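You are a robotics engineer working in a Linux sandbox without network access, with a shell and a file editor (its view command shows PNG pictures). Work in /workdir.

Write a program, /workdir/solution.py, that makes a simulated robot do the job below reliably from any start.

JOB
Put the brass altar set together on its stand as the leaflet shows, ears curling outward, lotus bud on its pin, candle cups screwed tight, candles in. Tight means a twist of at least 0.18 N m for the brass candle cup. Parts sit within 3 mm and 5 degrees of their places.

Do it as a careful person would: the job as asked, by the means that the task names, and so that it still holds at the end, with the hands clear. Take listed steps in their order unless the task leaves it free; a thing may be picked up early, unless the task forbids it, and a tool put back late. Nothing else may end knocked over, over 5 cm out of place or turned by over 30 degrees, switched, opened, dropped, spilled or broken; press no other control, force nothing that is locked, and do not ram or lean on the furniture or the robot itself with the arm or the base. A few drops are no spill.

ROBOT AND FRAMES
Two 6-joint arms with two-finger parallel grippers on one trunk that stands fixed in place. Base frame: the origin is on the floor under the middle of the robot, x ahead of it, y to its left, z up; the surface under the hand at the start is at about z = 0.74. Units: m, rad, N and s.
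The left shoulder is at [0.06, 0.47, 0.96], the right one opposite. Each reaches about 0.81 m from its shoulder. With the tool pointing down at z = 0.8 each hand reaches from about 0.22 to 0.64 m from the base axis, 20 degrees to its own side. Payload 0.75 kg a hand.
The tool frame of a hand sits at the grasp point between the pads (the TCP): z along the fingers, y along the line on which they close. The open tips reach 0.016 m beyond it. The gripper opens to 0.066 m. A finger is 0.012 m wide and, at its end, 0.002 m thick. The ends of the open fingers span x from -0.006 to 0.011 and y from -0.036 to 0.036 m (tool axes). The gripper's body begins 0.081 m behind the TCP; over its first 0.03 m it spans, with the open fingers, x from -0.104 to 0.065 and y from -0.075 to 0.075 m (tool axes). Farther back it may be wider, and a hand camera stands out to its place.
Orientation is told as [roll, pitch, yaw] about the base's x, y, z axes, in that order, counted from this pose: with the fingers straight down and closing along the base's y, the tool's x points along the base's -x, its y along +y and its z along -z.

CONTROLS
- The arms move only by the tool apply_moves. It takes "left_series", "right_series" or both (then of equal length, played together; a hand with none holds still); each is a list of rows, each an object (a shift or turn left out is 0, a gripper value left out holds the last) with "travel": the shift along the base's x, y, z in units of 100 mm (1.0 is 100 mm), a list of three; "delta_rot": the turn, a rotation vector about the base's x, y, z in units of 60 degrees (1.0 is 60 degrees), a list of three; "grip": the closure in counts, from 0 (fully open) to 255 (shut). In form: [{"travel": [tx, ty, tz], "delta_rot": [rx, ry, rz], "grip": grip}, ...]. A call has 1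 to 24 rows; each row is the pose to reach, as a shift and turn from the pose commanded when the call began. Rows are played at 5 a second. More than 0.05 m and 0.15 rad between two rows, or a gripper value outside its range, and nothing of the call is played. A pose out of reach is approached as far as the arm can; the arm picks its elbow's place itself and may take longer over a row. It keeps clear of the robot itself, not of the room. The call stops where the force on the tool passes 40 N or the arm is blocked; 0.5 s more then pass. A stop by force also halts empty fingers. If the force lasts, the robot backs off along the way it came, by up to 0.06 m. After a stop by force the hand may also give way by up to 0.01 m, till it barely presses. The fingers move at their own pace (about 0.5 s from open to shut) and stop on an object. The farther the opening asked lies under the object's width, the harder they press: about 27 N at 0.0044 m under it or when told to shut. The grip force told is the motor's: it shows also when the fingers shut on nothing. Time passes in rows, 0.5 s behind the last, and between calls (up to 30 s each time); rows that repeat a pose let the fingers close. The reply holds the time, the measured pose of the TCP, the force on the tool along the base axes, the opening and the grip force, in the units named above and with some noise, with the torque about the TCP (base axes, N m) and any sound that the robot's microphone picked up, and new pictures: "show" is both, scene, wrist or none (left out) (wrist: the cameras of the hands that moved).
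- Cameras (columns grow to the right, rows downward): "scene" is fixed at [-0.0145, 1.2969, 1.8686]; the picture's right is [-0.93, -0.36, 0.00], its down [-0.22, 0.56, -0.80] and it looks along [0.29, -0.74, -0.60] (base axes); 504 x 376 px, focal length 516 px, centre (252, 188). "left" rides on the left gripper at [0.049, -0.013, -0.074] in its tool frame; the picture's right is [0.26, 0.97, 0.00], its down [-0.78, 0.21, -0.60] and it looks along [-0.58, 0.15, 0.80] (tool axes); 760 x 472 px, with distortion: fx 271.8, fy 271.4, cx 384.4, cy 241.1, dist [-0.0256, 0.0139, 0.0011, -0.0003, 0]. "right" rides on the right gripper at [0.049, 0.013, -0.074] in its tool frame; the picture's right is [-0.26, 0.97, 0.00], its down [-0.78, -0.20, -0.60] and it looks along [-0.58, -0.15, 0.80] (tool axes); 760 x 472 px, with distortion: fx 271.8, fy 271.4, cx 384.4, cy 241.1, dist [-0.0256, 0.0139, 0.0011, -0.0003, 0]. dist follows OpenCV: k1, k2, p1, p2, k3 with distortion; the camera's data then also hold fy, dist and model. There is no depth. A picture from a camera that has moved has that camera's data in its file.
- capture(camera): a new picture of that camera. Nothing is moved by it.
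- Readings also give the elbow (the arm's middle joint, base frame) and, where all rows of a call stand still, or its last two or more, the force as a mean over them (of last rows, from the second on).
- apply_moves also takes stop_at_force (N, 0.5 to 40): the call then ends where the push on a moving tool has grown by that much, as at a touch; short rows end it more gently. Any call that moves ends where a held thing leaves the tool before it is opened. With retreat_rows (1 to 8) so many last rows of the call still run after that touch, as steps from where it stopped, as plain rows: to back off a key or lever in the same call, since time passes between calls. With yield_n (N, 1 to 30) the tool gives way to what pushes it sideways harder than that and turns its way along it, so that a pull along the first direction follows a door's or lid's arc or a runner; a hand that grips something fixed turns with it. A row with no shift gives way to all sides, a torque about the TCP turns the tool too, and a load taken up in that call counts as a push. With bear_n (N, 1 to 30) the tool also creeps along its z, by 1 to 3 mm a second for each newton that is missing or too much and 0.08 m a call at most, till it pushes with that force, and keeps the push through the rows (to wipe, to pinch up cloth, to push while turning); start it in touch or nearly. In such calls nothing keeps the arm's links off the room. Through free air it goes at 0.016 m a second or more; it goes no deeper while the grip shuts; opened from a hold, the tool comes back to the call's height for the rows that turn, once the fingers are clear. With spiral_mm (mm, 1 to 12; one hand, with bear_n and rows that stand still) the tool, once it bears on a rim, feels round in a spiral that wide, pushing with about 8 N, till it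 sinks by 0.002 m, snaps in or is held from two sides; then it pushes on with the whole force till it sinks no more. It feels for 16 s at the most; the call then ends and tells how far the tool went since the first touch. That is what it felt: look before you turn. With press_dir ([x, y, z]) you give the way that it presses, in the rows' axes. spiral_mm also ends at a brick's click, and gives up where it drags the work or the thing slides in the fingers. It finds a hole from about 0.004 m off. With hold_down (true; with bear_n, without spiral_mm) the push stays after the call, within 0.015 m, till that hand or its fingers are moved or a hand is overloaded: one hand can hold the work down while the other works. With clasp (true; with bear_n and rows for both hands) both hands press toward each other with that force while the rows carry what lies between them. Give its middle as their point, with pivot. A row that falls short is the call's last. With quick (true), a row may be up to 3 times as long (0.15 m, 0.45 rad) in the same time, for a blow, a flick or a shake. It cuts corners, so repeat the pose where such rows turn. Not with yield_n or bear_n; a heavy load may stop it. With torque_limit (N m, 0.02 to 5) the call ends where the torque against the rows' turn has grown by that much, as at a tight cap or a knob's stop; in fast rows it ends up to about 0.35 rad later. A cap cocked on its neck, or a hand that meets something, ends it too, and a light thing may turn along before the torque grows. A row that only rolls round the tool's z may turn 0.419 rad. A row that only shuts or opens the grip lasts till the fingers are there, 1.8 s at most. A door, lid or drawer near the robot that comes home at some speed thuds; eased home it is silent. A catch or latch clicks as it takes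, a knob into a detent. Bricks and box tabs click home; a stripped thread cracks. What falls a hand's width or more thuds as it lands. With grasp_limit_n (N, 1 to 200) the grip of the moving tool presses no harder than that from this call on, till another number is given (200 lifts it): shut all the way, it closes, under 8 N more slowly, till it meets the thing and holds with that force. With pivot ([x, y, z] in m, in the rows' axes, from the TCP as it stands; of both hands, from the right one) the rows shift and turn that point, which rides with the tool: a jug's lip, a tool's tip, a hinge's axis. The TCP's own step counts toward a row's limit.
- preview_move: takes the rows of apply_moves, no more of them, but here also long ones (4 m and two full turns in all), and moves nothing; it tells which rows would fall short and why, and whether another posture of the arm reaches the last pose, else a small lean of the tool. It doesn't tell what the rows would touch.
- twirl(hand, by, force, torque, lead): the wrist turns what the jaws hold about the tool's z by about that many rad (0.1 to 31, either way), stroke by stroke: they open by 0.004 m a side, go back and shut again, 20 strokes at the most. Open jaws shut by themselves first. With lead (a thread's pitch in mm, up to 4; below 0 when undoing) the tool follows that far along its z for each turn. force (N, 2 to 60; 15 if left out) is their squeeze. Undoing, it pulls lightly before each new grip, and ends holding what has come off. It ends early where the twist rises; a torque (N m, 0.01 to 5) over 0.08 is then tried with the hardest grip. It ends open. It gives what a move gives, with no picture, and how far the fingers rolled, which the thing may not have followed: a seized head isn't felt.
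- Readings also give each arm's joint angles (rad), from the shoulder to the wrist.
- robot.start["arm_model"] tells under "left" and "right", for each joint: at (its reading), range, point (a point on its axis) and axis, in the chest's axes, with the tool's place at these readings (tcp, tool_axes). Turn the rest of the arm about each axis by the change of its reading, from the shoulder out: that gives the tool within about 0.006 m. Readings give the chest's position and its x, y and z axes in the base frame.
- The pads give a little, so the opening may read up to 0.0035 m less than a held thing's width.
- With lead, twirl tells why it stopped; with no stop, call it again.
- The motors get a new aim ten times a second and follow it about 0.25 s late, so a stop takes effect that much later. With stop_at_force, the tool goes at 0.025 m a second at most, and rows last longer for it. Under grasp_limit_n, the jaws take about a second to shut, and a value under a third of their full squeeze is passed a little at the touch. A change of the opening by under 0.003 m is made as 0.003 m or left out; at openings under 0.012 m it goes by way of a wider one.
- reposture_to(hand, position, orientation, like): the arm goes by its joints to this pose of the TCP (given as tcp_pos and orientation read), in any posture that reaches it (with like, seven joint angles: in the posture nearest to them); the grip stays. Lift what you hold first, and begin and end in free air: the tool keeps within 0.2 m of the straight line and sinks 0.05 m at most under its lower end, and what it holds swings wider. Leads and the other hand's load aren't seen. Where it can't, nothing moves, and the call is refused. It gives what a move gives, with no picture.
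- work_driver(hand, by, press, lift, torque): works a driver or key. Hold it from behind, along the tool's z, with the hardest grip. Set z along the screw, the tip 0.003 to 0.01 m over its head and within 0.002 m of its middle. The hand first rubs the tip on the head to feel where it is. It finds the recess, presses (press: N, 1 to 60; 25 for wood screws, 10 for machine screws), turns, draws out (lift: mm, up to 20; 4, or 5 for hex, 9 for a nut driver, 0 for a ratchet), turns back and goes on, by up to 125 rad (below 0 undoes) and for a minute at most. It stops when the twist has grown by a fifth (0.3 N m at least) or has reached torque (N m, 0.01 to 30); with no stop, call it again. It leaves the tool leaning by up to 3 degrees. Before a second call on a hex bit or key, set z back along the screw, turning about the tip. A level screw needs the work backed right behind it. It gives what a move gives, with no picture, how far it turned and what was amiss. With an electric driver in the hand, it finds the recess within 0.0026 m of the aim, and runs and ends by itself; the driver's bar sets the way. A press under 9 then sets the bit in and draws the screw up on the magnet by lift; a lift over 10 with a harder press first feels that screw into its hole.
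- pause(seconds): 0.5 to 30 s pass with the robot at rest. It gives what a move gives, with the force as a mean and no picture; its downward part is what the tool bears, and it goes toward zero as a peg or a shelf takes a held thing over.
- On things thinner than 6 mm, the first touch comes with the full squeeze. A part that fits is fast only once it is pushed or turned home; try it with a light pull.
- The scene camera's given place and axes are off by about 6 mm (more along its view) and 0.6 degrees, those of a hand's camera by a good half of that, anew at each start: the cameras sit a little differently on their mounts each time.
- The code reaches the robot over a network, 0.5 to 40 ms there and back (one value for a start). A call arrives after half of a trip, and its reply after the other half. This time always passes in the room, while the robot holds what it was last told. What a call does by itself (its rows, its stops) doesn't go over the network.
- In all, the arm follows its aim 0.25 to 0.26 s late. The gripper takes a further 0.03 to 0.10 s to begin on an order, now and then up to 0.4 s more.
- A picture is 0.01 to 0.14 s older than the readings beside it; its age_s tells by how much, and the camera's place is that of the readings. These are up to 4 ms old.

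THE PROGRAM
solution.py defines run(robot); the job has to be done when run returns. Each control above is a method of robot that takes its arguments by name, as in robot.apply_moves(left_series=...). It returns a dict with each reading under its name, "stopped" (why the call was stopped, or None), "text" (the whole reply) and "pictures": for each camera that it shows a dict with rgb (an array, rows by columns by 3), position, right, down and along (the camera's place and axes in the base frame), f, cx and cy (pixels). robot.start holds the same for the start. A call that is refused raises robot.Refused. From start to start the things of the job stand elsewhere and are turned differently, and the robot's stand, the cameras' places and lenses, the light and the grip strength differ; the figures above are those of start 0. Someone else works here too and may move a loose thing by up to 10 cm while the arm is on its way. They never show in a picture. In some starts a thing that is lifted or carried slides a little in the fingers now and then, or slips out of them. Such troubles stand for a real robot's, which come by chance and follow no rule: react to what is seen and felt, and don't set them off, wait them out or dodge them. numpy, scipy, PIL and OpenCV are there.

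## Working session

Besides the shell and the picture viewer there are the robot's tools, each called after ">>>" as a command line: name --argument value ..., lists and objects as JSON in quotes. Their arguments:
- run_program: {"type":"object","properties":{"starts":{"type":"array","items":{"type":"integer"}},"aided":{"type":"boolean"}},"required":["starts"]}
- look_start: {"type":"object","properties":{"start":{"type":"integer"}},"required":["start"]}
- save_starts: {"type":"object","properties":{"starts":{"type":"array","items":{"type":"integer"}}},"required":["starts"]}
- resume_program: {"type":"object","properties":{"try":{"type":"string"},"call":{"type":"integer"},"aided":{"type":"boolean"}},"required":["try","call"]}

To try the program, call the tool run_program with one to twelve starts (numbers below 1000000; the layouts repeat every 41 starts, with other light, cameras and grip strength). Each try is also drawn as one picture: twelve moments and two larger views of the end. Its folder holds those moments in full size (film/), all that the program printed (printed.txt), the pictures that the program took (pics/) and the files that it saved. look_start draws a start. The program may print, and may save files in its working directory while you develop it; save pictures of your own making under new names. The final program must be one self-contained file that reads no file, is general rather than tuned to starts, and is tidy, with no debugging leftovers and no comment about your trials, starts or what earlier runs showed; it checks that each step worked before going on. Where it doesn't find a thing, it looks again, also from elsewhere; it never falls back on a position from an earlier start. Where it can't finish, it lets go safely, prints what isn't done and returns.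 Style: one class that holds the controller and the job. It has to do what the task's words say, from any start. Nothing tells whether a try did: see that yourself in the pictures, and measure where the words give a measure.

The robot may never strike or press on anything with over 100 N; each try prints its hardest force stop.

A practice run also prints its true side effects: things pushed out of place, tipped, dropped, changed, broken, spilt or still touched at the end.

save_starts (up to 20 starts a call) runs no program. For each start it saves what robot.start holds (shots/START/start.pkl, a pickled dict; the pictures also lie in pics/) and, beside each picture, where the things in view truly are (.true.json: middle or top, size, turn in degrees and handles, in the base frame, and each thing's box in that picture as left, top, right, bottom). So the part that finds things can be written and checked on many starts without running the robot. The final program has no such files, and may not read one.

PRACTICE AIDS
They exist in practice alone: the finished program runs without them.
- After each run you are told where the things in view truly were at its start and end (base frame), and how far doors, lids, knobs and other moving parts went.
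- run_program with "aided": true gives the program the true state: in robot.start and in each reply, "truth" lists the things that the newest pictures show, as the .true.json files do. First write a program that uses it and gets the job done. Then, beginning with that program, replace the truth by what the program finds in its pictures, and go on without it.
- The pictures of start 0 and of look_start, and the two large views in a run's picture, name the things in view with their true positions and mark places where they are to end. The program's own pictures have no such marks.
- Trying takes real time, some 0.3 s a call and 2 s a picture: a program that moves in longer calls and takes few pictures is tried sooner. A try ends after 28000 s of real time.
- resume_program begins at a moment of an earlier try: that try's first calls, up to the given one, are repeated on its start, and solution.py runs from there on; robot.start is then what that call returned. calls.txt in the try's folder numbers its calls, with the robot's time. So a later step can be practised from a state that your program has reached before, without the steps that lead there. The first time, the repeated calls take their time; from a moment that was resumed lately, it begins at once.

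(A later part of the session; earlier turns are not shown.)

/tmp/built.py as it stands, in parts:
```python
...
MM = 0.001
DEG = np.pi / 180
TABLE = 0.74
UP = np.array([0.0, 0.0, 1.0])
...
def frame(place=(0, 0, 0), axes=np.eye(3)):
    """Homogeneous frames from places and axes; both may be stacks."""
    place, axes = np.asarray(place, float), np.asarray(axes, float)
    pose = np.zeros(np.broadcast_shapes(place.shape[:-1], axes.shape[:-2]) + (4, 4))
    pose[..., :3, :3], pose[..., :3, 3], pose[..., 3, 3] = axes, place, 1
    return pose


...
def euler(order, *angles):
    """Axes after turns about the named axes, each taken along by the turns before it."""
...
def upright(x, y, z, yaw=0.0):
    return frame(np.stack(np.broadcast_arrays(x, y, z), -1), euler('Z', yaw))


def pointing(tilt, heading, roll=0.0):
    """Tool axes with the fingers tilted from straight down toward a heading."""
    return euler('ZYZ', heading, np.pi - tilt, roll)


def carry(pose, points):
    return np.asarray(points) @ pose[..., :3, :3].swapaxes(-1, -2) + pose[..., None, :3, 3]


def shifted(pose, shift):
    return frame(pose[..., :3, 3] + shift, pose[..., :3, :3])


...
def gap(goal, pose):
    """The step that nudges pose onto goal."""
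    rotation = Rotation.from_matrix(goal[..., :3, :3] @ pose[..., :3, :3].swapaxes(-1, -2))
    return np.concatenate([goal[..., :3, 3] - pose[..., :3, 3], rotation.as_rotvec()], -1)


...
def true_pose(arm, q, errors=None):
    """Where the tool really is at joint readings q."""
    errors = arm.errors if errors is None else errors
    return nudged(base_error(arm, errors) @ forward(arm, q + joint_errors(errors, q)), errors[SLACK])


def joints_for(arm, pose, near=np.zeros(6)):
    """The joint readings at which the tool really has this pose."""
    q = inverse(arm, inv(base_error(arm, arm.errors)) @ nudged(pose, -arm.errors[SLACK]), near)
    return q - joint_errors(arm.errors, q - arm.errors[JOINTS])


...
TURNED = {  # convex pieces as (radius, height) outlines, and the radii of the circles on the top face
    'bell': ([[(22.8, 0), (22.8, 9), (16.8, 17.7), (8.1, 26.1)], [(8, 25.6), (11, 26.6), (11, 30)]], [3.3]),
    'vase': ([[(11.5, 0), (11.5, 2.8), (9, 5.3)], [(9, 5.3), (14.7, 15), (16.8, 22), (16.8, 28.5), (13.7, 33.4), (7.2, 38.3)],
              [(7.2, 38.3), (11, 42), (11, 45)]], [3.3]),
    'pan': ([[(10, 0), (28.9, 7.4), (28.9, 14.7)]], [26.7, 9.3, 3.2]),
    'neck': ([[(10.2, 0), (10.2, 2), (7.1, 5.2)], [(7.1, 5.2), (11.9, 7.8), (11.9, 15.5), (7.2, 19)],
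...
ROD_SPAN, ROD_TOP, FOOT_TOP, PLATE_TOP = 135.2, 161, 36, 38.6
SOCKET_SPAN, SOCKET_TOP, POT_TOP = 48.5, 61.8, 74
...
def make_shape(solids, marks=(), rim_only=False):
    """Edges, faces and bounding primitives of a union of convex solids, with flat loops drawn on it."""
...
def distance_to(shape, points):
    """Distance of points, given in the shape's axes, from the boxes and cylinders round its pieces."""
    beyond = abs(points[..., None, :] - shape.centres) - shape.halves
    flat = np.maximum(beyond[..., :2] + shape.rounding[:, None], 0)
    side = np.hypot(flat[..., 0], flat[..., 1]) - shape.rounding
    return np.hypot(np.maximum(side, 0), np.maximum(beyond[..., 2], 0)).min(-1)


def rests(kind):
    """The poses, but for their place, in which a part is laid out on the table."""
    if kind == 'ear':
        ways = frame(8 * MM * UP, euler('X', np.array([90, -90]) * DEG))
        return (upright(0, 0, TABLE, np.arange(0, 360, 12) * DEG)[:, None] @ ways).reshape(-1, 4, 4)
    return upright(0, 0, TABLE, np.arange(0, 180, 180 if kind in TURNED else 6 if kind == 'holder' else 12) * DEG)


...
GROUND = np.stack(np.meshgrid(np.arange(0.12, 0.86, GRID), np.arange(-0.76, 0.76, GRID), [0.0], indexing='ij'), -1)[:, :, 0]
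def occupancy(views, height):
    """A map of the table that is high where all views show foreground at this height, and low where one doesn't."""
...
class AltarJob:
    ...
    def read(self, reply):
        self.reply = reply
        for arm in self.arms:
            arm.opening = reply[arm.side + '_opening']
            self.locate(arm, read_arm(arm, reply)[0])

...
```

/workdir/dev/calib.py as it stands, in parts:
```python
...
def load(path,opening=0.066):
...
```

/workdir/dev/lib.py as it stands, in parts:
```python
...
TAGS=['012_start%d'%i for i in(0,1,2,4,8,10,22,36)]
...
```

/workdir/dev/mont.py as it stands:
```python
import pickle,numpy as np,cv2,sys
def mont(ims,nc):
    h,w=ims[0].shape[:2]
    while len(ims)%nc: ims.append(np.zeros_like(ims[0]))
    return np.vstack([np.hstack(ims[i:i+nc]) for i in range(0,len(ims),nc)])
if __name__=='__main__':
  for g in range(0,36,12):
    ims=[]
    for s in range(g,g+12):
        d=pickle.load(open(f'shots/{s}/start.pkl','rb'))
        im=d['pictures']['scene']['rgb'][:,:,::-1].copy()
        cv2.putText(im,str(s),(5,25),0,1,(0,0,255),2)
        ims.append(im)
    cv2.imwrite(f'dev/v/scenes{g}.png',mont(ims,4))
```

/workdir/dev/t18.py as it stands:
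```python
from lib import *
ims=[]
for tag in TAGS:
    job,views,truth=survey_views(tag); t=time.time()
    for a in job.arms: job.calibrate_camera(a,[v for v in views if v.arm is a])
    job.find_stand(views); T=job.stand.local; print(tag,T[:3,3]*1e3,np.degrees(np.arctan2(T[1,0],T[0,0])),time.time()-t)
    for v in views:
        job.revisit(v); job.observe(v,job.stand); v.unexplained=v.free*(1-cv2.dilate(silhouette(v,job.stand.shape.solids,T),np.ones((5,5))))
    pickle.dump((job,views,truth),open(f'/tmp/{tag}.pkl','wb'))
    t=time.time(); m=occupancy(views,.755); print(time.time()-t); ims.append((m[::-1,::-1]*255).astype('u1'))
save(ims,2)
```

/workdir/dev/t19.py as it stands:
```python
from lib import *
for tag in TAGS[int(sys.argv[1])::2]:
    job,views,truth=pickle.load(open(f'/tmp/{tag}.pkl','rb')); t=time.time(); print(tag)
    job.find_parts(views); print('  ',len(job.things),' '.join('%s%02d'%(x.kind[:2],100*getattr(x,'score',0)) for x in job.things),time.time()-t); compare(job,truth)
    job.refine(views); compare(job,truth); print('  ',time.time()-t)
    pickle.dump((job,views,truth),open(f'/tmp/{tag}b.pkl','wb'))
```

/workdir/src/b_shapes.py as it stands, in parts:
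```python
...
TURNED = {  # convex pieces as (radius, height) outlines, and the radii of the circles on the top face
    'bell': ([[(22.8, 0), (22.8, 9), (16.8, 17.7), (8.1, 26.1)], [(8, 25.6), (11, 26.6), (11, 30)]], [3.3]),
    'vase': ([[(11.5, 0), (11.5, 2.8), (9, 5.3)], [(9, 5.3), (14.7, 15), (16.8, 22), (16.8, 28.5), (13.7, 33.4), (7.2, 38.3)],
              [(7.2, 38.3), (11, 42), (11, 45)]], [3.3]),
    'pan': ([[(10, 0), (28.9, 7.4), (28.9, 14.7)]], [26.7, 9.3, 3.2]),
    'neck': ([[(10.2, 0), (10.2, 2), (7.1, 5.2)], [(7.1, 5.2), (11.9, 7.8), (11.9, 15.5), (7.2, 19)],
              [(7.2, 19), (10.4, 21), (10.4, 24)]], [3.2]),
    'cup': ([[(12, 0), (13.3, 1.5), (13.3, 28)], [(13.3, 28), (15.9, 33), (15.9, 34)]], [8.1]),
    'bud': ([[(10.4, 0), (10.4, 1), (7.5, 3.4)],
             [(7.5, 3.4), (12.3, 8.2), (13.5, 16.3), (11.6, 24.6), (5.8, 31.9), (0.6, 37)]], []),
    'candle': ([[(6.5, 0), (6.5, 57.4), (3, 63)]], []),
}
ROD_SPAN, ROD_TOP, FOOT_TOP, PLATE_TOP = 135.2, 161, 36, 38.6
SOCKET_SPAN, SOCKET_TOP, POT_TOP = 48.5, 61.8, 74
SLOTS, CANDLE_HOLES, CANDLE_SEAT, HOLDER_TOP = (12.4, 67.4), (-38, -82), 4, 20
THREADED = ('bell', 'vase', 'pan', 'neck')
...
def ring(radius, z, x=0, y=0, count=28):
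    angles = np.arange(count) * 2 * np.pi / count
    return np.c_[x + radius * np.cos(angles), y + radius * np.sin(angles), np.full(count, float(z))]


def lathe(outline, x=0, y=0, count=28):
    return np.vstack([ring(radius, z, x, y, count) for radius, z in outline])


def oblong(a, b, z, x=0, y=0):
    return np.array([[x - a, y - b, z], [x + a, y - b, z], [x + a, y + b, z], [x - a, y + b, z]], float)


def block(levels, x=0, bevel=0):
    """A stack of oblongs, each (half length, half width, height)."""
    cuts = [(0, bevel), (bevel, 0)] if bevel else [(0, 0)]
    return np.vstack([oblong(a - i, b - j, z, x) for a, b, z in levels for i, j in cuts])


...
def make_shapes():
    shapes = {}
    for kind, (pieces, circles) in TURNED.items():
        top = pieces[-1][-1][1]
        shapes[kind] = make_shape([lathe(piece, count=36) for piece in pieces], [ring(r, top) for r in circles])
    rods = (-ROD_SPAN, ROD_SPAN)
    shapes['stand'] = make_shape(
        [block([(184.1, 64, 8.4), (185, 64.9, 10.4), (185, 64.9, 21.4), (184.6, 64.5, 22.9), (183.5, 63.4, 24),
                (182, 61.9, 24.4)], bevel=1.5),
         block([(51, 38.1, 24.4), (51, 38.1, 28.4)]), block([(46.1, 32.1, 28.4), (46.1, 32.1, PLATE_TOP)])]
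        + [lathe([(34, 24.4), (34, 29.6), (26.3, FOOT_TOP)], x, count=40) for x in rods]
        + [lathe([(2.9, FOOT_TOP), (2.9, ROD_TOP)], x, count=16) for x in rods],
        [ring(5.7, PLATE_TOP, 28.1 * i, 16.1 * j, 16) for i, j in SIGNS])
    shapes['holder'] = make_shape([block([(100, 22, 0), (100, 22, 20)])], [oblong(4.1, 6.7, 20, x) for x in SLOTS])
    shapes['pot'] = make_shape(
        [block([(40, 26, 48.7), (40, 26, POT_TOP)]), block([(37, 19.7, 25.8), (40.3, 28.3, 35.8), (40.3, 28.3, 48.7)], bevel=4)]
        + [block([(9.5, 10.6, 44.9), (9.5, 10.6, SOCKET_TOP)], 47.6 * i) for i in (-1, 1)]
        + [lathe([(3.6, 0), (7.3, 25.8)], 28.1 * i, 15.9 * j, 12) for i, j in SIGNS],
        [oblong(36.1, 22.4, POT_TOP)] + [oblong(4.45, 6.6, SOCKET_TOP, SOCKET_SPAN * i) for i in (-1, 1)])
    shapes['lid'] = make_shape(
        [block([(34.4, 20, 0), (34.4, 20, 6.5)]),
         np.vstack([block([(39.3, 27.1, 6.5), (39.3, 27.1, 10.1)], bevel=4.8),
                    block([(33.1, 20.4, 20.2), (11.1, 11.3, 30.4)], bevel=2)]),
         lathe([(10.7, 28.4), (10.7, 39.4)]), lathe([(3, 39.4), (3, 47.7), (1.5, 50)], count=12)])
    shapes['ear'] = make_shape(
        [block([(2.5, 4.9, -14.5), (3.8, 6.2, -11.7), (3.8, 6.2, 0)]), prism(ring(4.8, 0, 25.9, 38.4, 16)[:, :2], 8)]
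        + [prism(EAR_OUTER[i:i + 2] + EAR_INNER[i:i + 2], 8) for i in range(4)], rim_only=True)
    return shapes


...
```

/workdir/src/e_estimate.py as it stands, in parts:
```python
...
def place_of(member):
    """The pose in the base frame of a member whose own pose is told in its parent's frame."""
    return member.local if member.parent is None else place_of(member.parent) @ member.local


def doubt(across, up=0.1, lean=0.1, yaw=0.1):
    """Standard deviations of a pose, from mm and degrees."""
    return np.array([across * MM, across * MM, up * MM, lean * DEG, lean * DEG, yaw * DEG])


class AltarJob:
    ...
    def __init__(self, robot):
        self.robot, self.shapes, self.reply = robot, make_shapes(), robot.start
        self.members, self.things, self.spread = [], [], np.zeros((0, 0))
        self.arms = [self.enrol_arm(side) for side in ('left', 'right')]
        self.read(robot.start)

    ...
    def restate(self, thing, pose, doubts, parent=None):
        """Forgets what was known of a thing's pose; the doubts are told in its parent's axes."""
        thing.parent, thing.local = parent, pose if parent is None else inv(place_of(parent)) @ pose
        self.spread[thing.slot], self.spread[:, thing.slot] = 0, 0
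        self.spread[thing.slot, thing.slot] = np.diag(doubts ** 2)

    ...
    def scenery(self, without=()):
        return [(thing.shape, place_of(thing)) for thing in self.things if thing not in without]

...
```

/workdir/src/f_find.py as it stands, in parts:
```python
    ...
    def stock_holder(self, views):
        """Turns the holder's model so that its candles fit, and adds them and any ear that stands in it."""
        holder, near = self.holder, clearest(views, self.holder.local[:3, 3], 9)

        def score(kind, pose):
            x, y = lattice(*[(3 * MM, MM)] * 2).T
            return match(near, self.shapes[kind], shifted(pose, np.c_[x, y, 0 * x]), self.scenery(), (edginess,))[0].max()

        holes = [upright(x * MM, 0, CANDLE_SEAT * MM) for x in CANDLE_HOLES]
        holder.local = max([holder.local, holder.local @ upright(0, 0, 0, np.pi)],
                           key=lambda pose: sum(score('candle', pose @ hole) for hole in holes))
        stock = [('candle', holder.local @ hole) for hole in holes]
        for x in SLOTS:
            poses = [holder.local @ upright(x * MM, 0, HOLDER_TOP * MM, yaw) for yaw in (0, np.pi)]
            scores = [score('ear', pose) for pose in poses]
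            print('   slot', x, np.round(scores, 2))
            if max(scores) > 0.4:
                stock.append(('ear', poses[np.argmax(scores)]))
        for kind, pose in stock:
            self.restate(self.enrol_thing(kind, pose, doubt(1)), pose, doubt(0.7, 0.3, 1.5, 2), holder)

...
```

```bash
cd /workdir/dev; python3 - <<'E'
s=open('../src/b_shapes.py').read()
s=s.replace("[[(22.8, 0), (22.8, 9), (16.8, 17.7), (8.1, 26.1)], [(8, 25.6), (11, 26.6), (11, 30)]], [3.3]","[[(22.5, 0), (22.5, 9), (16.7, 17.7), (8.1, 26.1)], [(8, 25.6), (11, 26.8), (11, 30)]], [3.1]")
s=s.replace("[(9, 5.3), (14.7, 15), (16.8, 22), (16.8, 28.5), (13.7, 33.4), (7.2, 38.3)]","[(9, 5.3), (14.4, 15), (16.3, 22), (16.3, 29), (13.9, 33), (7.2, 38.3)]").replace("(11, 45)]], [3.3]","(11, 45)]], [3.1]")
s=s.replace("[[(10, 0), (28.9, 7.4), (28.9, 14.7)]], [26.7, 9.3, 3.2]","[[(10, 0), (28.8, 7.4), (28.8, 14.5)]], [26.7, 9.2, 3.1]")
s=s.replace("[(10.2, 0), (10.2, 2), (7.1, 5.2)], [(7.1, 5.2), (11.9, 7.8), (11.9, 15.5), (7.2, 19)]","[(10, 0), (10, 2.3), (7.1, 5.4)], [(7.1, 5.4), (11.8, 7.8), (11.8, 15.5), (7.2, 19)]").replace("(10.4, 24)]], [3.2]","(10.4, 24)]], [3.1]")
s=s.replace("(15.9, 33), (15.9, 34)]], [8.1]","(15.6, 33), (15.6, 34)]], [8]")
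s=s.replace("[(10.4, 0), (10.4, 1), (7.5, 3.4)]","[(10, 0), (10, 1), (7.5, 3.4)]").replace("(12.3, 8.2), (13.5, 16.3), (11.6, 24.6), (5.8, 31.9)","(11.7, 8.2), (12.9, 16), (11.4, 24), (5.6, 32)")
s=s.replace("= 135.2, 161, 36, 38.6","= 135, 161, 36, 38.8").replace("= 48.5, 61.8, 74","= 48.5, 62, 74").replace("(12.4, 67.4)","(12, 67.7)")
s=s.replace('''[block([(184.1, 64, 8.4), (185, 64.9, 10.4), (185, 64.9, 21.4), (184.6, 64.5, 22.9), (183.5, 63.4, 24),
                (182, 61.9, 24.4)], bevel=1.5),
         block([(51, 38.1, 24.4), (51, 38.1, 28.4)]), block([(46.1, 32.1, 28.4), (46.1, 32.1, PLATE_TOP)])]
        + [lathe([(34, 24.4), (34, 29.6), (26.3, FOOT_TOP)], x, count=40) for x in rods]''','''[block([(182.9, 63, 7.7), (183.8, 63.9, 9.7), (183.8, 63.9, 22.2), (183.4, 63.5, 23.7), (182.3, 62.4, 24.8),
                (180.8, 60.9, 25.2)], bevel=1.5),
         block([(50.7, 38, 25.2), (50.7, 38, 28.5)]), block([(46, 32, 28.5), (46, 32, PLATE_TOP)])]
        + [lathe([(34, 25.2), (34, 29.7), (26.2, FOOT_TOP)], x, count=40) for x in rods]''')
s=s.replace("ring(5.7, PLATE_TOP, 28.1 * i, 16.1 * j, 16)","ring(5.6, PLATE_TOP, 28 * i, 16 * j, 16)").replace("28.1 * i, 15.9 * j, 12","28 * i, 16 * j, 12").replace("oblong(4.1, 6.7, 20, x)","oblong(4, 7.2, 20, x)")
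open('../src/b_shapes.py','w').write(s)
s=open('../src/f_find.py').read()
s=s.replace("            print('   slot', x, np.round(scores, 2))\n","")
open('../src/f_find.py','w').write(s)
E
sed -i 's/^    t=time.time(); m=occ.*//; s/^save(ims,2)//; s/for tag in TAGS:/for tag in TAGS[int(sys.argv[1])::2]:/' t18.py
(python3 t18.py 0; python3 t19.py 0) > /tmp/o0 2>&1 & (python3 t18.py 1; python3 t19.py 1) > /tmp/o1 2>&1; wait; cat /tmp/o0 /tmp/o1 | grep shift | sed -n 'n;p'; python3 -c "
import pickle;print(pickle.load(open('stands.pkl','rb')))" | cut -c1-300; grep -l stand ../shots/*/pics/*.true.json | wc -l
```

```text
   shift [2.98 1.89] turn -0.65 scale 0.9974 be0.2 va0.5 pa0.7 ne0.6 ca0.2 ea0.6 be0.6 va0.3 pa0.2 ne0.3 ca0.4 ea2.1 po0.2 li0.5 bu0.1 cu1.0 cu0.1
   shift [-3.57 -2.96] turn 0.85 scale 0.9971 be0.3 va0.6 pa0.1 ne0.4 ca0.5 ea0.8 be1.0 va0.2 pa0.5 ne0.1 ca0.7 ea0.9 po0.3 li0.0 bu0.4 cu0.2
   shift [4.63 0.44] turn 0.07 scale 0.9948 be1.3 va0.4 pa1.5 ne0.2 ca0.0 ea0.4 be0.3 va0.6 pa0.4 ne0.3 ca0.1 ea0.4 po0.5 li0.3 bu0.2 cu1.3 cu0.8
   shift [ 0.77 -5.38] turn 0.70 scale 0.9956 be0.8 va0.2 pa0.7 ne0.2 ca0.7 ea0.2 be0.2 va0.4 pa0.3 ne0.2 ca0.5 ea0.8 po0.8 li0.2 bu0.7 cu0.8 cu0.3
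   shift [-3.81 -5.09] turn 0.82 scale 0.9955 be1.2 va0.6 pa1.1 ne0.4 ca0.3 ea0.7 be0.7 va0.6 pa0.2 ne0.6 ca0.7 ea1.0 po0.5 li0.3 bu0.2 cu0.7
   shift [ 8.15 -4.69] turn 0.90 scale 0.9963 be1.1 va0.4 pa0.8 ne0.3 ca0.4 ea0.2 be0.2 va0.4 pa0.4 ne0.2 ca0.1 po0.2 li0.7 bu0.8 cu0.3 cu0.0 ea0.7
   shift [ 6.31 -1.2 ] turn 0.04 scale 0.9940 be1.2 va0.5 pa0.9 ne0.8 ca0.3 ea0.3 be0.8 va0.7 pa1.2 ne0.3 ca0.2 ea1.1 po0.2 li0.4 bu0.9 cu1.3 cu0.7
   shift [ 2.47 -1.58] turn 0.32 scale 0.9969 be0.5 va0.5 pa1.4 ne0.3 ca0.2 ea1.0 be0.5 va0.4 pa0.2 ne0.2 ca0.7 ea0.4 po0.5 li0.1 bu0.3 cu1.1 cu0.3
{0: (np.float64(0.5320000000000004), np.float64(-0.02999999999999936), np.int64(90)), 1: (np.float64(0.4880000000000003), np.float64(-0.02999999999999936), np.int64(90)), 2: (np.float64(0.42800000000000027), np.float64(-0.005999999999999339), np.int64(90)), 3: (np.float64(0.4920000000000003), np.flo
3
```

```bash
cd /workdir; cat > src/d_grasps.py <<'E'


# ---------------------------------------------------------------- grasps and the room that a hand needs

ORDER = ('bell', 'vase', 'pan', 'neck', 'cup', 'pot', 'ear', 'lid', 'bud', 'candle')
STACK = {'bell': 36, 'vase': 66, 'pan': 111, 'neck': 126, 'cup': 150}
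POT_SEAT, LID_RIM, KNOB_TOP, PIN_TOP, EAR_PEG, CUP_TOP, CUP_DEPTH = 28, 6.5, 39.4, 50, 14.5, 34, 16
ROUND_GRIPS = {  # height of the TCP over the part's foot and the part's width (mm), and the squeeze (N)
    'bell': (21, 46, 200), 'vase': (33, 34, 200), 'pan': (21.5, 58, 200), 'neck': (21, 24, 200), 'cup': (22, 31, 200),
    'bud': (24, 27, 200), 'candle': (50, 13, 14), 'lid': (51, 22, 200)}
BACK_OFF = 55 * MM
UNFIT = 100.0


def pad_grasp(point, closing, approach, pad=(2, 0, 9.5)):
    """The tool pose that lays a point of the pads, given in mm, on a point of a part."""
    axes = np.c_[np.cross(closing, approach), closing, approach]
    return frame((point - axes @ pad) * MM, axes)


def make_grasps(kind):
    """Tool poses in the part's frame, with the part's width, the squeeze and a dislike for each."""
    grasps = []
    if kind in ROUND_GRIPS:
        height, width, squeeze = ROUND_GRIPS[kind]
        tilts = np.array([0, 15, 30, 40, 45, 52, 60] + [70, 80] * (kind == 'candle')) * DEG
        for tilt, heading in itertools.product(tilts, np.arange(0, 180, 15 if kind == 'lid' else 180) * DEG):
            ahead = 7 * np.sin(tilt) - 2 * np.cos(tilt)
            pose = upright(0, 0, 0, heading) @ frame(np.array([-ahead, 0, height]) * MM, pointing(tilt, 0))
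            grasps.append((pose, width, squeeze, (tilt - 40 * DEG) ** 2))
    elif kind == 'pot':
        for tilt, lean in itertools.product(np.arange(-40, 41, 10) * DEG, np.array([-6, 0, 6]) * DEG):
            axes = euler('X', lean) @ pointing(tilt, 0)
            grasps.append((pad_grasp(np.array([0, 0, 57]), axes[:, 1], axes[:, 2], (2, 0, 12)), 55, 200,
                           tilt ** 2 + 60 * lean ** 2))
    else:
        normal, along, side = euler('Y', 26 * DEG)[:, 0], euler('Y', 26 * DEG)[:, 2], np.array([0, 1, 0])
        for sign, angle in itertools.product((-1, 1), np.arange(-105, 106, 15) * DEG):
            approach = np.sin(angle) * side - np.cos(angle) * along
            inset = np.sign(angle) * 4.5 * abs(np.sin(2 * angle))
            grasps.append((pad_grasp(np.array([4.8, -inset, 18.1]), sign * normal, approach), 11, 200, 0.3))
            if abs(angle) < 70 * DEG:
                approach = pointing(angle, 0)[:, 2]
                grasps.append((pad_grasp(np.array([4.8, 0, 18.1]), sign * side, approach), 16, 200, 0.3 * angle ** 2))
    poses, widths, squeezes, dislikes = map(np.array, zip(*grasps))
    yaws = np.arange(0, 360, 10 if kind in TURNED else 360 if kind == 'ear' else 180) * DEG
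    return Record(poses=poses, widths=widths * MM, squeezes=squeezes, dislikes=dislikes, turns=upright(0, 0, 0, yaws))


def hand_spheres():
    """Spheres that fill the shut hand: centres, radii, and the side to which each moves as the hand opens."""
    spheres = []
    for z, side in itertools.product((14.5, 10, 5, 0, -7, -15, -25, -37, -51, -68), (-1, 1)):
        radius = min(1.2 + 0.17 * (15 - z), 10)
        low, high = max(-4 - 0.34 * (15 - z), -27) + radius, min(9 + 0.22 * (15 - z), 25) - radius
        spheres += [(x, side * (radius + 0.099 * (15 - z)), z, radius, side) for x in np.linspace(low, high, 3)]
    spheres += [(0, y, -98, 24, 0) for y in (-56, -28, 0, 28, 56)]
    spheres += [(x, y, z, radius, 0) for y in (-12, 12)
                for x, z, radius in ((48, -92, 24), (24, -100, 24), (-40, -112, 25), (-80, -113, 28))]
    spheres += [(0, 0, z, 45, 0) for z in (-135, -170, -205)]
    spheres = np.array(spheres, float)
    return Record(centres=spheres[:, :3] * MM, radii=spheres[:, 3] * MM, sides=spheres[:, 4])


HAND = hand_spheres()


def arm_spheres(arm, q, openings):
    """Centres and radii of spheres on the hand and the forearm."""
    tools = true_pose(arm, q)
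    centres = HAND.centres + np.multiply.outer(np.multiply.outer(openings, HAND.sides), [0, 0.5, 0])
    wrist = tools[..., :3, 3] - arm.hand * tools[..., :3, 2]
    fore = euler('ZY', q[..., 0], q[..., 1] + q[..., 2])[..., 2]
    forearm = wrist[..., None, :] - fore[..., None, :] * np.array([0.05, 0.1, 0.16])[:, None]
    return np.concatenate([carry(tools, centres), forearm], -2), np.r_[HAND.radii, [0.04] * 3]


def clearances(centres, radii, obstacles, far=0.03):
    """For each obstacle, the least distance of each set of spheres from it, up to `far`."""
    gaps = []
    for shape, pose in obstacles:
        points = (centres - pose[:3, 3]) @ pose[:3, :3]
        low, high = shape.corners.min(0), shape.corners.max(0)
        near = (abs(points - (low + high) / 2) < (high - low) / 2 + radii[:, None] + far).all(-1)
        distance = np.full(near.shape, np.inf)
        distance[near] = distance_to(shape, points[near])
        gaps.append(np.minimum((distance - radii).min(-1), far))
    return np.array(gaps)


def strain(arm, q):
    """How awkward joint paths (paths, waypoints, joints) are for straight moves; UNFIT where they can't be done."""
    bend, pitch = q[..., 2] - arm.crank, abs(q[..., 4])
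    margin = np.minimum(q - arm.limits[0], arm.limits[1] - q).min(-1)
    unfit = ((bend < 16 * DEG) | (bend > 150 * DEG) | (pitch < 12 * DEG) | (margin < 6 * DEG)).any(-1)
    unfit |= (abs(np.diff(q[..., 3], axis=-1)) > 50 * DEG).any(-1)
    cost = (np.maximum(50 * DEG - bend, 0) / (25 * DEG)) ** 2 + (np.maximum(bend - 120 * DEG, 0) / (20 * DEG)) ** 2
    cost += (np.maximum(30 * DEG - pitch, 0) / (14 * DEG)) ** 2 + 0.1 * (q[..., 3] ** 2 + q[..., 5] ** 2)
    return np.where(unfit, UNFIT, cost.max(-1))


def handling_path(tools, rise):
    """The waypoints of a grasp or a release: along the fingers while empty, straight up and down while loaded."""
    empty = [tools @ frame((0, 0, -share * BACK_OFF)) for share in (1, 0.45, 0)]
    return np.stack(empty + [shifted(tools, share * rise * UP) for share in (0.3, 0.65, 1)], -3)


def open_for(width):
    return np.minimum(width + 16 * MM, 0.066)
E
cat > src/g_plan.py <<'E'

    # ------------------------------------------------------------ planning

    def obstacles(self, without=()):
        return self.scenery(without) + self.fixtures

    def path_costs(self, arm, paths, openings, obstacles):
        """Costs of straight paths (paths, waypoints) of the tool, and their joints."""
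        key = joints_for(arm, paths[:, paths.shape[1] // 2])
        q = joints_for(arm, paths, key[:, None])
        costs = strain(arm, q)
        fit = costs < UNFIT
        if fit.any():
            centres, radii = arm_spheres(arm, q[fit], np.broadcast_to(openings, q.shape[:2])[fit])
            gaps = clearances(centres, radii, obstacles, 0.015).min(-1)
            blocked = (gaps < 0.5 * MM).any(0) | ((centres[..., 2] - radii).min((1, 2)) < TABLE)
            costs[fit] = np.where(blocked, UNFIT, costs[fit] + 2 * ((1 - gaps / 0.015) ** 3).sum(0))
        return costs, q

    def handlings(self, arm, thing, pose, rise, grasps=None):
        """For each grasp, the least cost of taking or leaving the thing at a pose, and the tool's pose for it."""
        grasps = grasps or self.grasps[thing.kind]
        tools = pose @ grasps.turns[:, None] @ grasps.poses
        widths = np.tile(grasps.widths, len(tools))[:, None]
        costs = self.path_costs(arm, handling_path(tools.reshape(-1, 4, 4), rise),
                                np.where(np.arange(6) < 3, open_for(widths), widths), self.obstacles([thing]))[0]
        costs = costs.reshape(tools.shape[:2])
        return costs.min(0), tools[costs.argmin(0), np.arange(costs.shape[1])]

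    def seats(self, kind):
        """The places that parts of a kind go to, each on its parent, with the depth to which a part goes in."""
        def mounted(kind):
            return [thing for thing in self.things if thing.kind == kind and thing.done]

        if kind in STACK:
            places = [(self.stand, side * ROD_SPAN, STACK[kind], ROD_TOP - STACK[kind]) for side in (-1, 1)]
        elif kind == 'pot':
            places = [(self.stand, 0, POT_SEAT, PLATE_TOP - POT_SEAT)]
        elif kind == 'ear':
            places = [(pot, side * SOCKET_SPAN, SOCKET_TOP, EAR_PEG) for pot in mounted('pot') for side in (-1, 1)]
        elif kind == 'lid':
            places = [(pot, 0, POT_TOP - LID_RIM, LID_RIM) for pot in mounted('pot')]
        elif kind == 'bud':
            places = [(lid, 0, KNOB_TOP, PIN_TOP - KNOB_TOP) for lid in mounted('lid')]
        else:
            places = [(cup, 0, CUP_TOP - CUP_DEPTH, CUP_DEPTH) for cup in mounted('cup')]
        seats = [Record(parent=parent, local=upright(x * MM, 0, z * MM, np.pi * (x < 0)), depth=depth * MM)
                 for parent, x, z, depth in places]
        return [seat for seat in seats
                if all(norm(gap(place_of(thing), place_of(seat))[:3]) > 0.02 for thing in mounted(kind))]

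    def best_move(self, thing, takes, seat):
        """The cheapest way to bring a thing to a seat in one grasp, given each arm's ways to take it."""
        moves = [Record(cost=UNFIT)]
        for arm, (costs, tools) in takes:
            if costs.min() < UNFIT:
                leave = self.handlings(arm, thing, place_of(seat), seat.depth + HOVER)[0]
                total = costs + leave + self.grasps[thing.kind].dislikes
                i = total.argmin()
                moves.append(Record(cost=total[i], thing=thing, arm=arm, grasp=i, tool=tools[i], seat=seat))
        return min(moves, key=lambda move: move.cost)

    def takes(self, thing, pose=None):
        pose = place_of(thing) if pose is None else pose
        return [(arm, self.handlings(arm, thing, pose, LIFT)) for arm in self.arms]

    def free_spots(self, thing):
        """Places on the table with room for the thing, the roomiest and best within reach of both arms first."""
        spots = self.table[(self.table[:, 0] < 0.66) & (abs(self.table[:, 1]) < 0.4)]
        width = norm(thing.shape.corners[:, :2], axis=1).max() if thing.kind != 'ear' else 0.04
        room = clearances(spots[:, None] + (TABLE + 0.015) * UP, np.array([width]), self.obstacles([thing]), 0.05).min(0)
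        reach = np.max([norm(spots[:, :2] - arm.shoulder[:2], axis=1) for arm in self.arms], 0)
        chosen = []
        for i in np.argsort(reach - 2 * room):
            if room[i] > 0.01 and all(norm(spots[i] - spot) > 0.04 for spot in chosen):
                chosen.append(spots[i])
        return chosen

    def best_relay(self, thing, takes, seat):
        """The cheapest way to set a thing down where it can be taken anew and brought to its seat."""
        best, pose = Record(cost=UNFIT), place_of(thing)
        rest = max(rests(thing.kind), key=lambda rest: rest[2, :3] @ pose[2, :3])
        leaves = [self.handlings(arm, thing, place_of(seat), seat.depth + HOVER)[0] + self.grasps[thing.kind].dislikes
                  for arm in self.arms]
        yaws = np.arange(0, 360 // len(self.grasps[thing.kind].turns), 30) * DEG
        for tried, spot in enumerate(self.free_spots(thing)[:40]):
            if best.cost < 3 + tried / 2:
                break
            for yaw in yaws:
                halt = Record(parent=None, local=upright(*spot, yaw) @ rest, depth=0.0)
                ways = self.takes(thing, halt.local)
                onward = min((costs + leave).min() for (_, (costs, _)), leave in zip(ways, leaves))
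                for (arm, (costs, tools)), (_, (there, _)) in zip(takes, ways):
                    total = costs + there + self.grasps[thing.kind].dislikes + onward
                    i = total.argmin()
                    if total[i] < best.cost:
                        best = Record(cost=total[i], thing=thing, arm=arm, grasp=i, tool=tools[i], seat=halt)
        return best

    def next_move(self, kind):
        """Shares the loose parts of a kind out among their seats and tells the best move to make now."""
        parts, seats = [thing for thing in self.things if thing.kind == kind and not thing.done], self.seats(kind)
        takes = [self.takes(part) for part in parts]
        moves = [[self.best_move(part, ways, seat) for seat in seats] for part, ways in zip(parts, takes)]
        costs = np.array([[min(move.cost, 30) + 3 * norm(gap(place_of(part), place_of(seat))[:3])
                           for move, seat in zip(row, seats)] for row, part in zip(moves, parts)])
        pairs = sorted(zip(*linear_sum_assignment(costs)), key=lambda pair: costs[pair])
        for i, j in pairs + [(i, j) for i in range(len(parts)) for j in range(len(seats)) if (i, j) not in pairs]:
            move = moves[i][j]
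            if move.cost > RELAY_COST:
                relay = self.best_relay(parts[i], takes[i], seats[j])
                move = relay if relay.cost + RELAY_COST / 2 < move.cost else move
            if move.cost < UNFIT:
                return move
        raise RuntimeError(f'no way found to bring a {kind} to its place')

    def route(self, arm, goal):
        """Joint waypoints to `goal` that keep the hand, and what it holds, clear of everything."""
        def lifted(q, height):
            pose = true_pose(arm, q)
            via = joints_for(arm, shifted(pose, max(height - pose[2, 3], 0) * UP), q)
            via[2] = max(via[2], min(q[2], arm.crank + 25 * DEG))
            return np.clip(via, *(arm.limits + [[0.1], [-0.1]]))

        def room(points):
            q = np.vstack([np.linspace(a, b, int(abs(b - a).max() / (1.5 * DEG)) + 2) for a, b in zip(points, points[1:])])
            centres, radii = arm_spheres(arm, q, np.full(len(q), arm.opening))
            if arm.held:
                shape = arm.held.shape
                centres = np.concatenate([centres, carry(true_pose(arm, q) @ arm.held.local, shape.centres)], 1)
                radii = np.r_[radii, norm(shape.halves[:, 1:], axis=1) + shape.halves[:, 0] - shape.halves[:, 1]]
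            gaps = clearances(centres, radii, self.obstacles([arm.held]), 0.04).min(0)
            gaps = np.minimum(gaps, (centres[..., 2] - radii).min(1) - TABLE)
            tips = centres[:, 0]
            wanted = [gaps[i] - 2 * MM + 0.15 * norm(tips - tips[i], axis=1) for i in (0, -1)]
            return (gaps - np.minimum(np.minimum(*wanted), 0.035)).min()

        best = (-np.inf, [])
        for heights in sorted(itertools.product((0, 0.93, 1.0, 1.08), repeat=2), key=sum):
            points = [arm.q]
            for q in (lifted(arm.q, heights[0]), lifted(goal, heights[1]), goal):
                if abs(q - points[-1]).max() > 2 * DEG or q is goal:
                    points.append(q)
            best = max(best, (room(points), points[1:]), key=lambda entry: entry[0])
            if best[0] >= 0:
                break
        return best[1]
E
cat >> src/f_find.py <<'E'

    def map_table(self, views):
        """Notes the table's top, and the leaflet behind the stand and the robot's own front as obstacles."""
        filled = occupancy(views, TABLE)
        labels, stats = cv2.connectedComponentsWithStats((filled < 0.04).astype(np.uint8))[1:3]
        rim = ConvexHull(GROUND[labels == 1 + stats[1:, cv2.CC_STAT_AREA].argmax()][:, :2]).equations
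        spots = GROUND[::4, ::4].reshape(-1, 3)
        self.table = spots[(spots[:, :2] @ rim[:, :2].T + rim[:, 2]).max(1) < -0.045]
        x, y = self.stand.local[:2, 3]
        behind = np.median(filled[:, abs(GROUND[0, :, 1] - y) < 0.18], axis=1) * (GROUND[:, 0, 0] > x + 0.09)
        foot = np.append(GROUND[behind > 0.1, 0, 0], GROUND[-1, 0, 0])[0]
        leaflet = make_shape([block([(50, 240, z), (50, 240, z + 50)], 40 + z / 4) for z in range(0, 300, 50)])
        trunk = make_shape([block([(170, 650, 0), (170, 650, 90)])]
                           + [lathe([(95, 0), (95, 260)], *arm.shoulder[:2] / MM) for arm in self.arms])
        self.fixtures = [(leaflet, upright(foot, y, TABLE)), (trunk, upright(0, 0, TABLE))]
E
python3 - <<'E'
s=open('/workdir/src/d_grasps.py').read()
s=s.replace("BACK_OFF = 55 * MM\nUNFIT = 100.0","BACK_OFF, LIFT, HOVER = 55 * MM, 45 * MM, 20 * MM\nUNFIT, RELAY_COST = 100.0, 7.0")
open('/workdir/src/d_grasps.py','w').write(s)
s=open('/workdir/src/e_estimate.py').read()
s=s.replace("        self.members, self.things, self.spread","        self.grasps = {kind: make_grasps(kind) for kind in ORDER}\n        self.members, self.things, self.spread")
open('/workdir/src/e_estimate.py','w').write(s)
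E
cd dev; cat > t22.py <<'E'
from lib import *
def describe(m):
    T=m.tool; return '%s%s%s c%.1f t%.0f'%(m.thing.kind[:3],m.arm.side[0].upper(),'>(%.2f %.2f)'%tuple(m.seat.local[:2,3]) if m.seat.parent is None else '',m.cost,np.degrees(np.arccos(-T[2,2])))
def dry(job):
    out=[]
    for kind in ORDER:
        for _ in range(6):
            if not job.seats(kind): break
            try: m=job.next_move(kind)
            except RuntimeError as e:
                out.append('FAIL '+kind); m=Record(thing=[t for t in job.things if t.kind==kind and not t.done][0],seat=job.seats(kind)[0])
            else: out.append(describe(m))
            job.restate(m.thing,place_of(m.seat),doubt(1),m.seat.parent); m.thing.done=m.seat.parent is not None
    return out
if __name__=='__main__':
  for tag in TAGS[int(sys.argv[1])::2]:
    job,views,truth=pickle.load(open(f'/tmp/{tag}b.pkl','rb')); t=time.time(); job.grasps={k:make_grasps(k) for k in ORDER}; job.map_table(views)
    print(tag,job.stand.local[:2,3],job.fixtures[0][1][0,3]-job.stand.local[0,3],job.table[:,0].min()); print('  ',' | '.join(dry(job)),round(time.time()-t),flush=True)
E
export OMP_NUM_THREADS=1 OPENBLAS_NUM_THREADS=1; python3 t22.py 0 > /tmp/o0 2>&1 & python3 t22.py 1 > /tmp/o1 2>&1; wait; cat /tmp/o0 /tmp/o1
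```

```text
012_start0 [ 0.53 -0.04] 0.20725281800058026 0.30000000000000016
   belR c1.0 t60 | belL c1.5 t60 | vasL c0.5 t30 | FAIL vase | panL c0.2 t30 | panR c0.2 t15 | necR c1.0 t30 | necL c1.1 t60 | cupL c0.4 t30 | cupL>(0.30 -0.00) c0.9 t0 | cupR c0.3 t15 | potR c2.8 t21 | earR c4.5 t39 | earR>(0.30 0.05) c1.6 t0 | earL c1.2 t15 | lidR c0.4 t30 | budR c0.5 t45 | canR c0.3 t15 | canR c0.9 t60 7
012_start2 [0.43 0.01] 0.1906725017121042 0.17000000000000004
   belR c0.9 t60 | belL c2.1 t40 | vasR c0.2 t15 | vasL c0.3 t15 | panL c0.2 t15 | panR c0.5 t0 | necR c1.2 t0 | necL c1.1 t0 | cupL c0.7 t0 | cupL c0.5 t52 | potL c0.4 t10 | earR c2.1 t30 | FAIL ear | lidL c0.3 t15 | budL c0.5 t40 | canR c0.5 t0 | canR c1.2 t52 8
012_start8 [0.58 0.06] 0.20038325449610683 0.3500000000000002
   belL c1.4 t40 | belR c1.8 t40 | vasL c0.4 t30 | FAIL vase | panL c0.4 t15 | panR c0.6 t40 | necL c1.1 t60 | necR c1.5 t40 | cupL c0.1 t30 | cupL c1.7 t60 | FAIL pot | earR c4.0 t51 | earR>(0.35 -0.00) c1.8 t15 | earL c1.3 t15 | lidL c0.2 t40 | budR c1.1 t60 | canR c0.4 t45 | canL c2.7 t60 10
012_start22 [ 0.58 -0.05] 0.20690382075596048 0.3400000000000002
   belL c1.4 t40 | belR c1.2 t60 | vasL c0.5 t45 | FAIL vase | panL c0.2 t30 | panR c0.5 t15 | necL c1.3 t45 | FAIL neck | cupR c0.2 t30 | cupL c0.3 t45 | FAIL pot | earR c5.0 t40 | earR>(0.35 -0.03) c1.8 t0 | earL c1.4 t30 | lidR c0.7 t52 | budR c0.3 t40 | canR c0.6 t30 | canR c2.2 t70 11
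012_start1 [ 0.48 -0.05] 0.18310036562215287 0.22000000000000008
   belL c1.4 t60 | belR c1.4 t60 | vasL c0.3 t15 | vasR c0.5 t15 | panL c0.3 t15 | panR c0.4 t15 | necR c1.1 t0 | FAIL neck | cupL c0.2 t15 | cupR c0.3 t15 | potL>(0.24 0.02) c0.4 t0 | potR c0.3 t20 | earR c2.4 t0 | earR c3.8 t15 | lidR c0.4 t30 | budR c0.5 t15 | canR c0.6 t0 | canR c1.0 t52 8
012_start4 [0.59 0.1 ] 0.1864064817932004 0.3500000000000002
   belL c1.3 t60 | belR c1.4 t52 | vasL c0.1 t30 | vasR c0.4 t40 | panL c0.0 t30 | panR c0.5 t40 | necR c1.3 t40 | necL c1.5 t30 | cupL c0.5 t60 | cupL c0.6 t15 | FAIL pot | earL c1.4 t15 | earR c3.9 t51 | lidL c0.6 t30 | budL c0.2 t30 | canR c0.4 t52 | canL c0.0 t40 6
012_start10 [ 0.59 -0.04] 0.18106948706647485 0.3500000000000002
   belL c1.2 t60 | belR c1.3 t40 | vasR c0.3 t30 | vasL c0.5 t40 | panL c0.3 t30 | panR c0.4 t30 | necR c1.1 t60 | necL c1.1 t60 | cupR c0.2 t30 | cupL c0.4 t30 | FAIL pot | earR c3.7 t40 | earR>(0.35 -0.00) c2.0 t0 | earL c1.4 t15 | lidR c0.4 t40 | FAIL bud | canR c0.5 t30 | canR c2.0 t70 10
012_start36 [0.58 0.06] 0.1647862353541416 0.3500000000000002
   belR c1.5 t60 | belL c1.3 t60 | vasL c0.3 t30 | vasR c0.4 t40 | panR c0.5 t40 | FAIL pan | necR c1.4 t40 | necL c1.2 t60 | cupL c0.9 t40 | cupL c1.4 t60 | FAIL pot | earR c3.9 t40 | earR>(0.35 -0.00) c1.6 t15 | earL c1.3 t15 | lidL c0.3 t40 | budR c1.2 t60 | canR c0.4 t45 | canR>(0.35 -0.00) c0.4 t15 | canL c0.2 t30 9
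```

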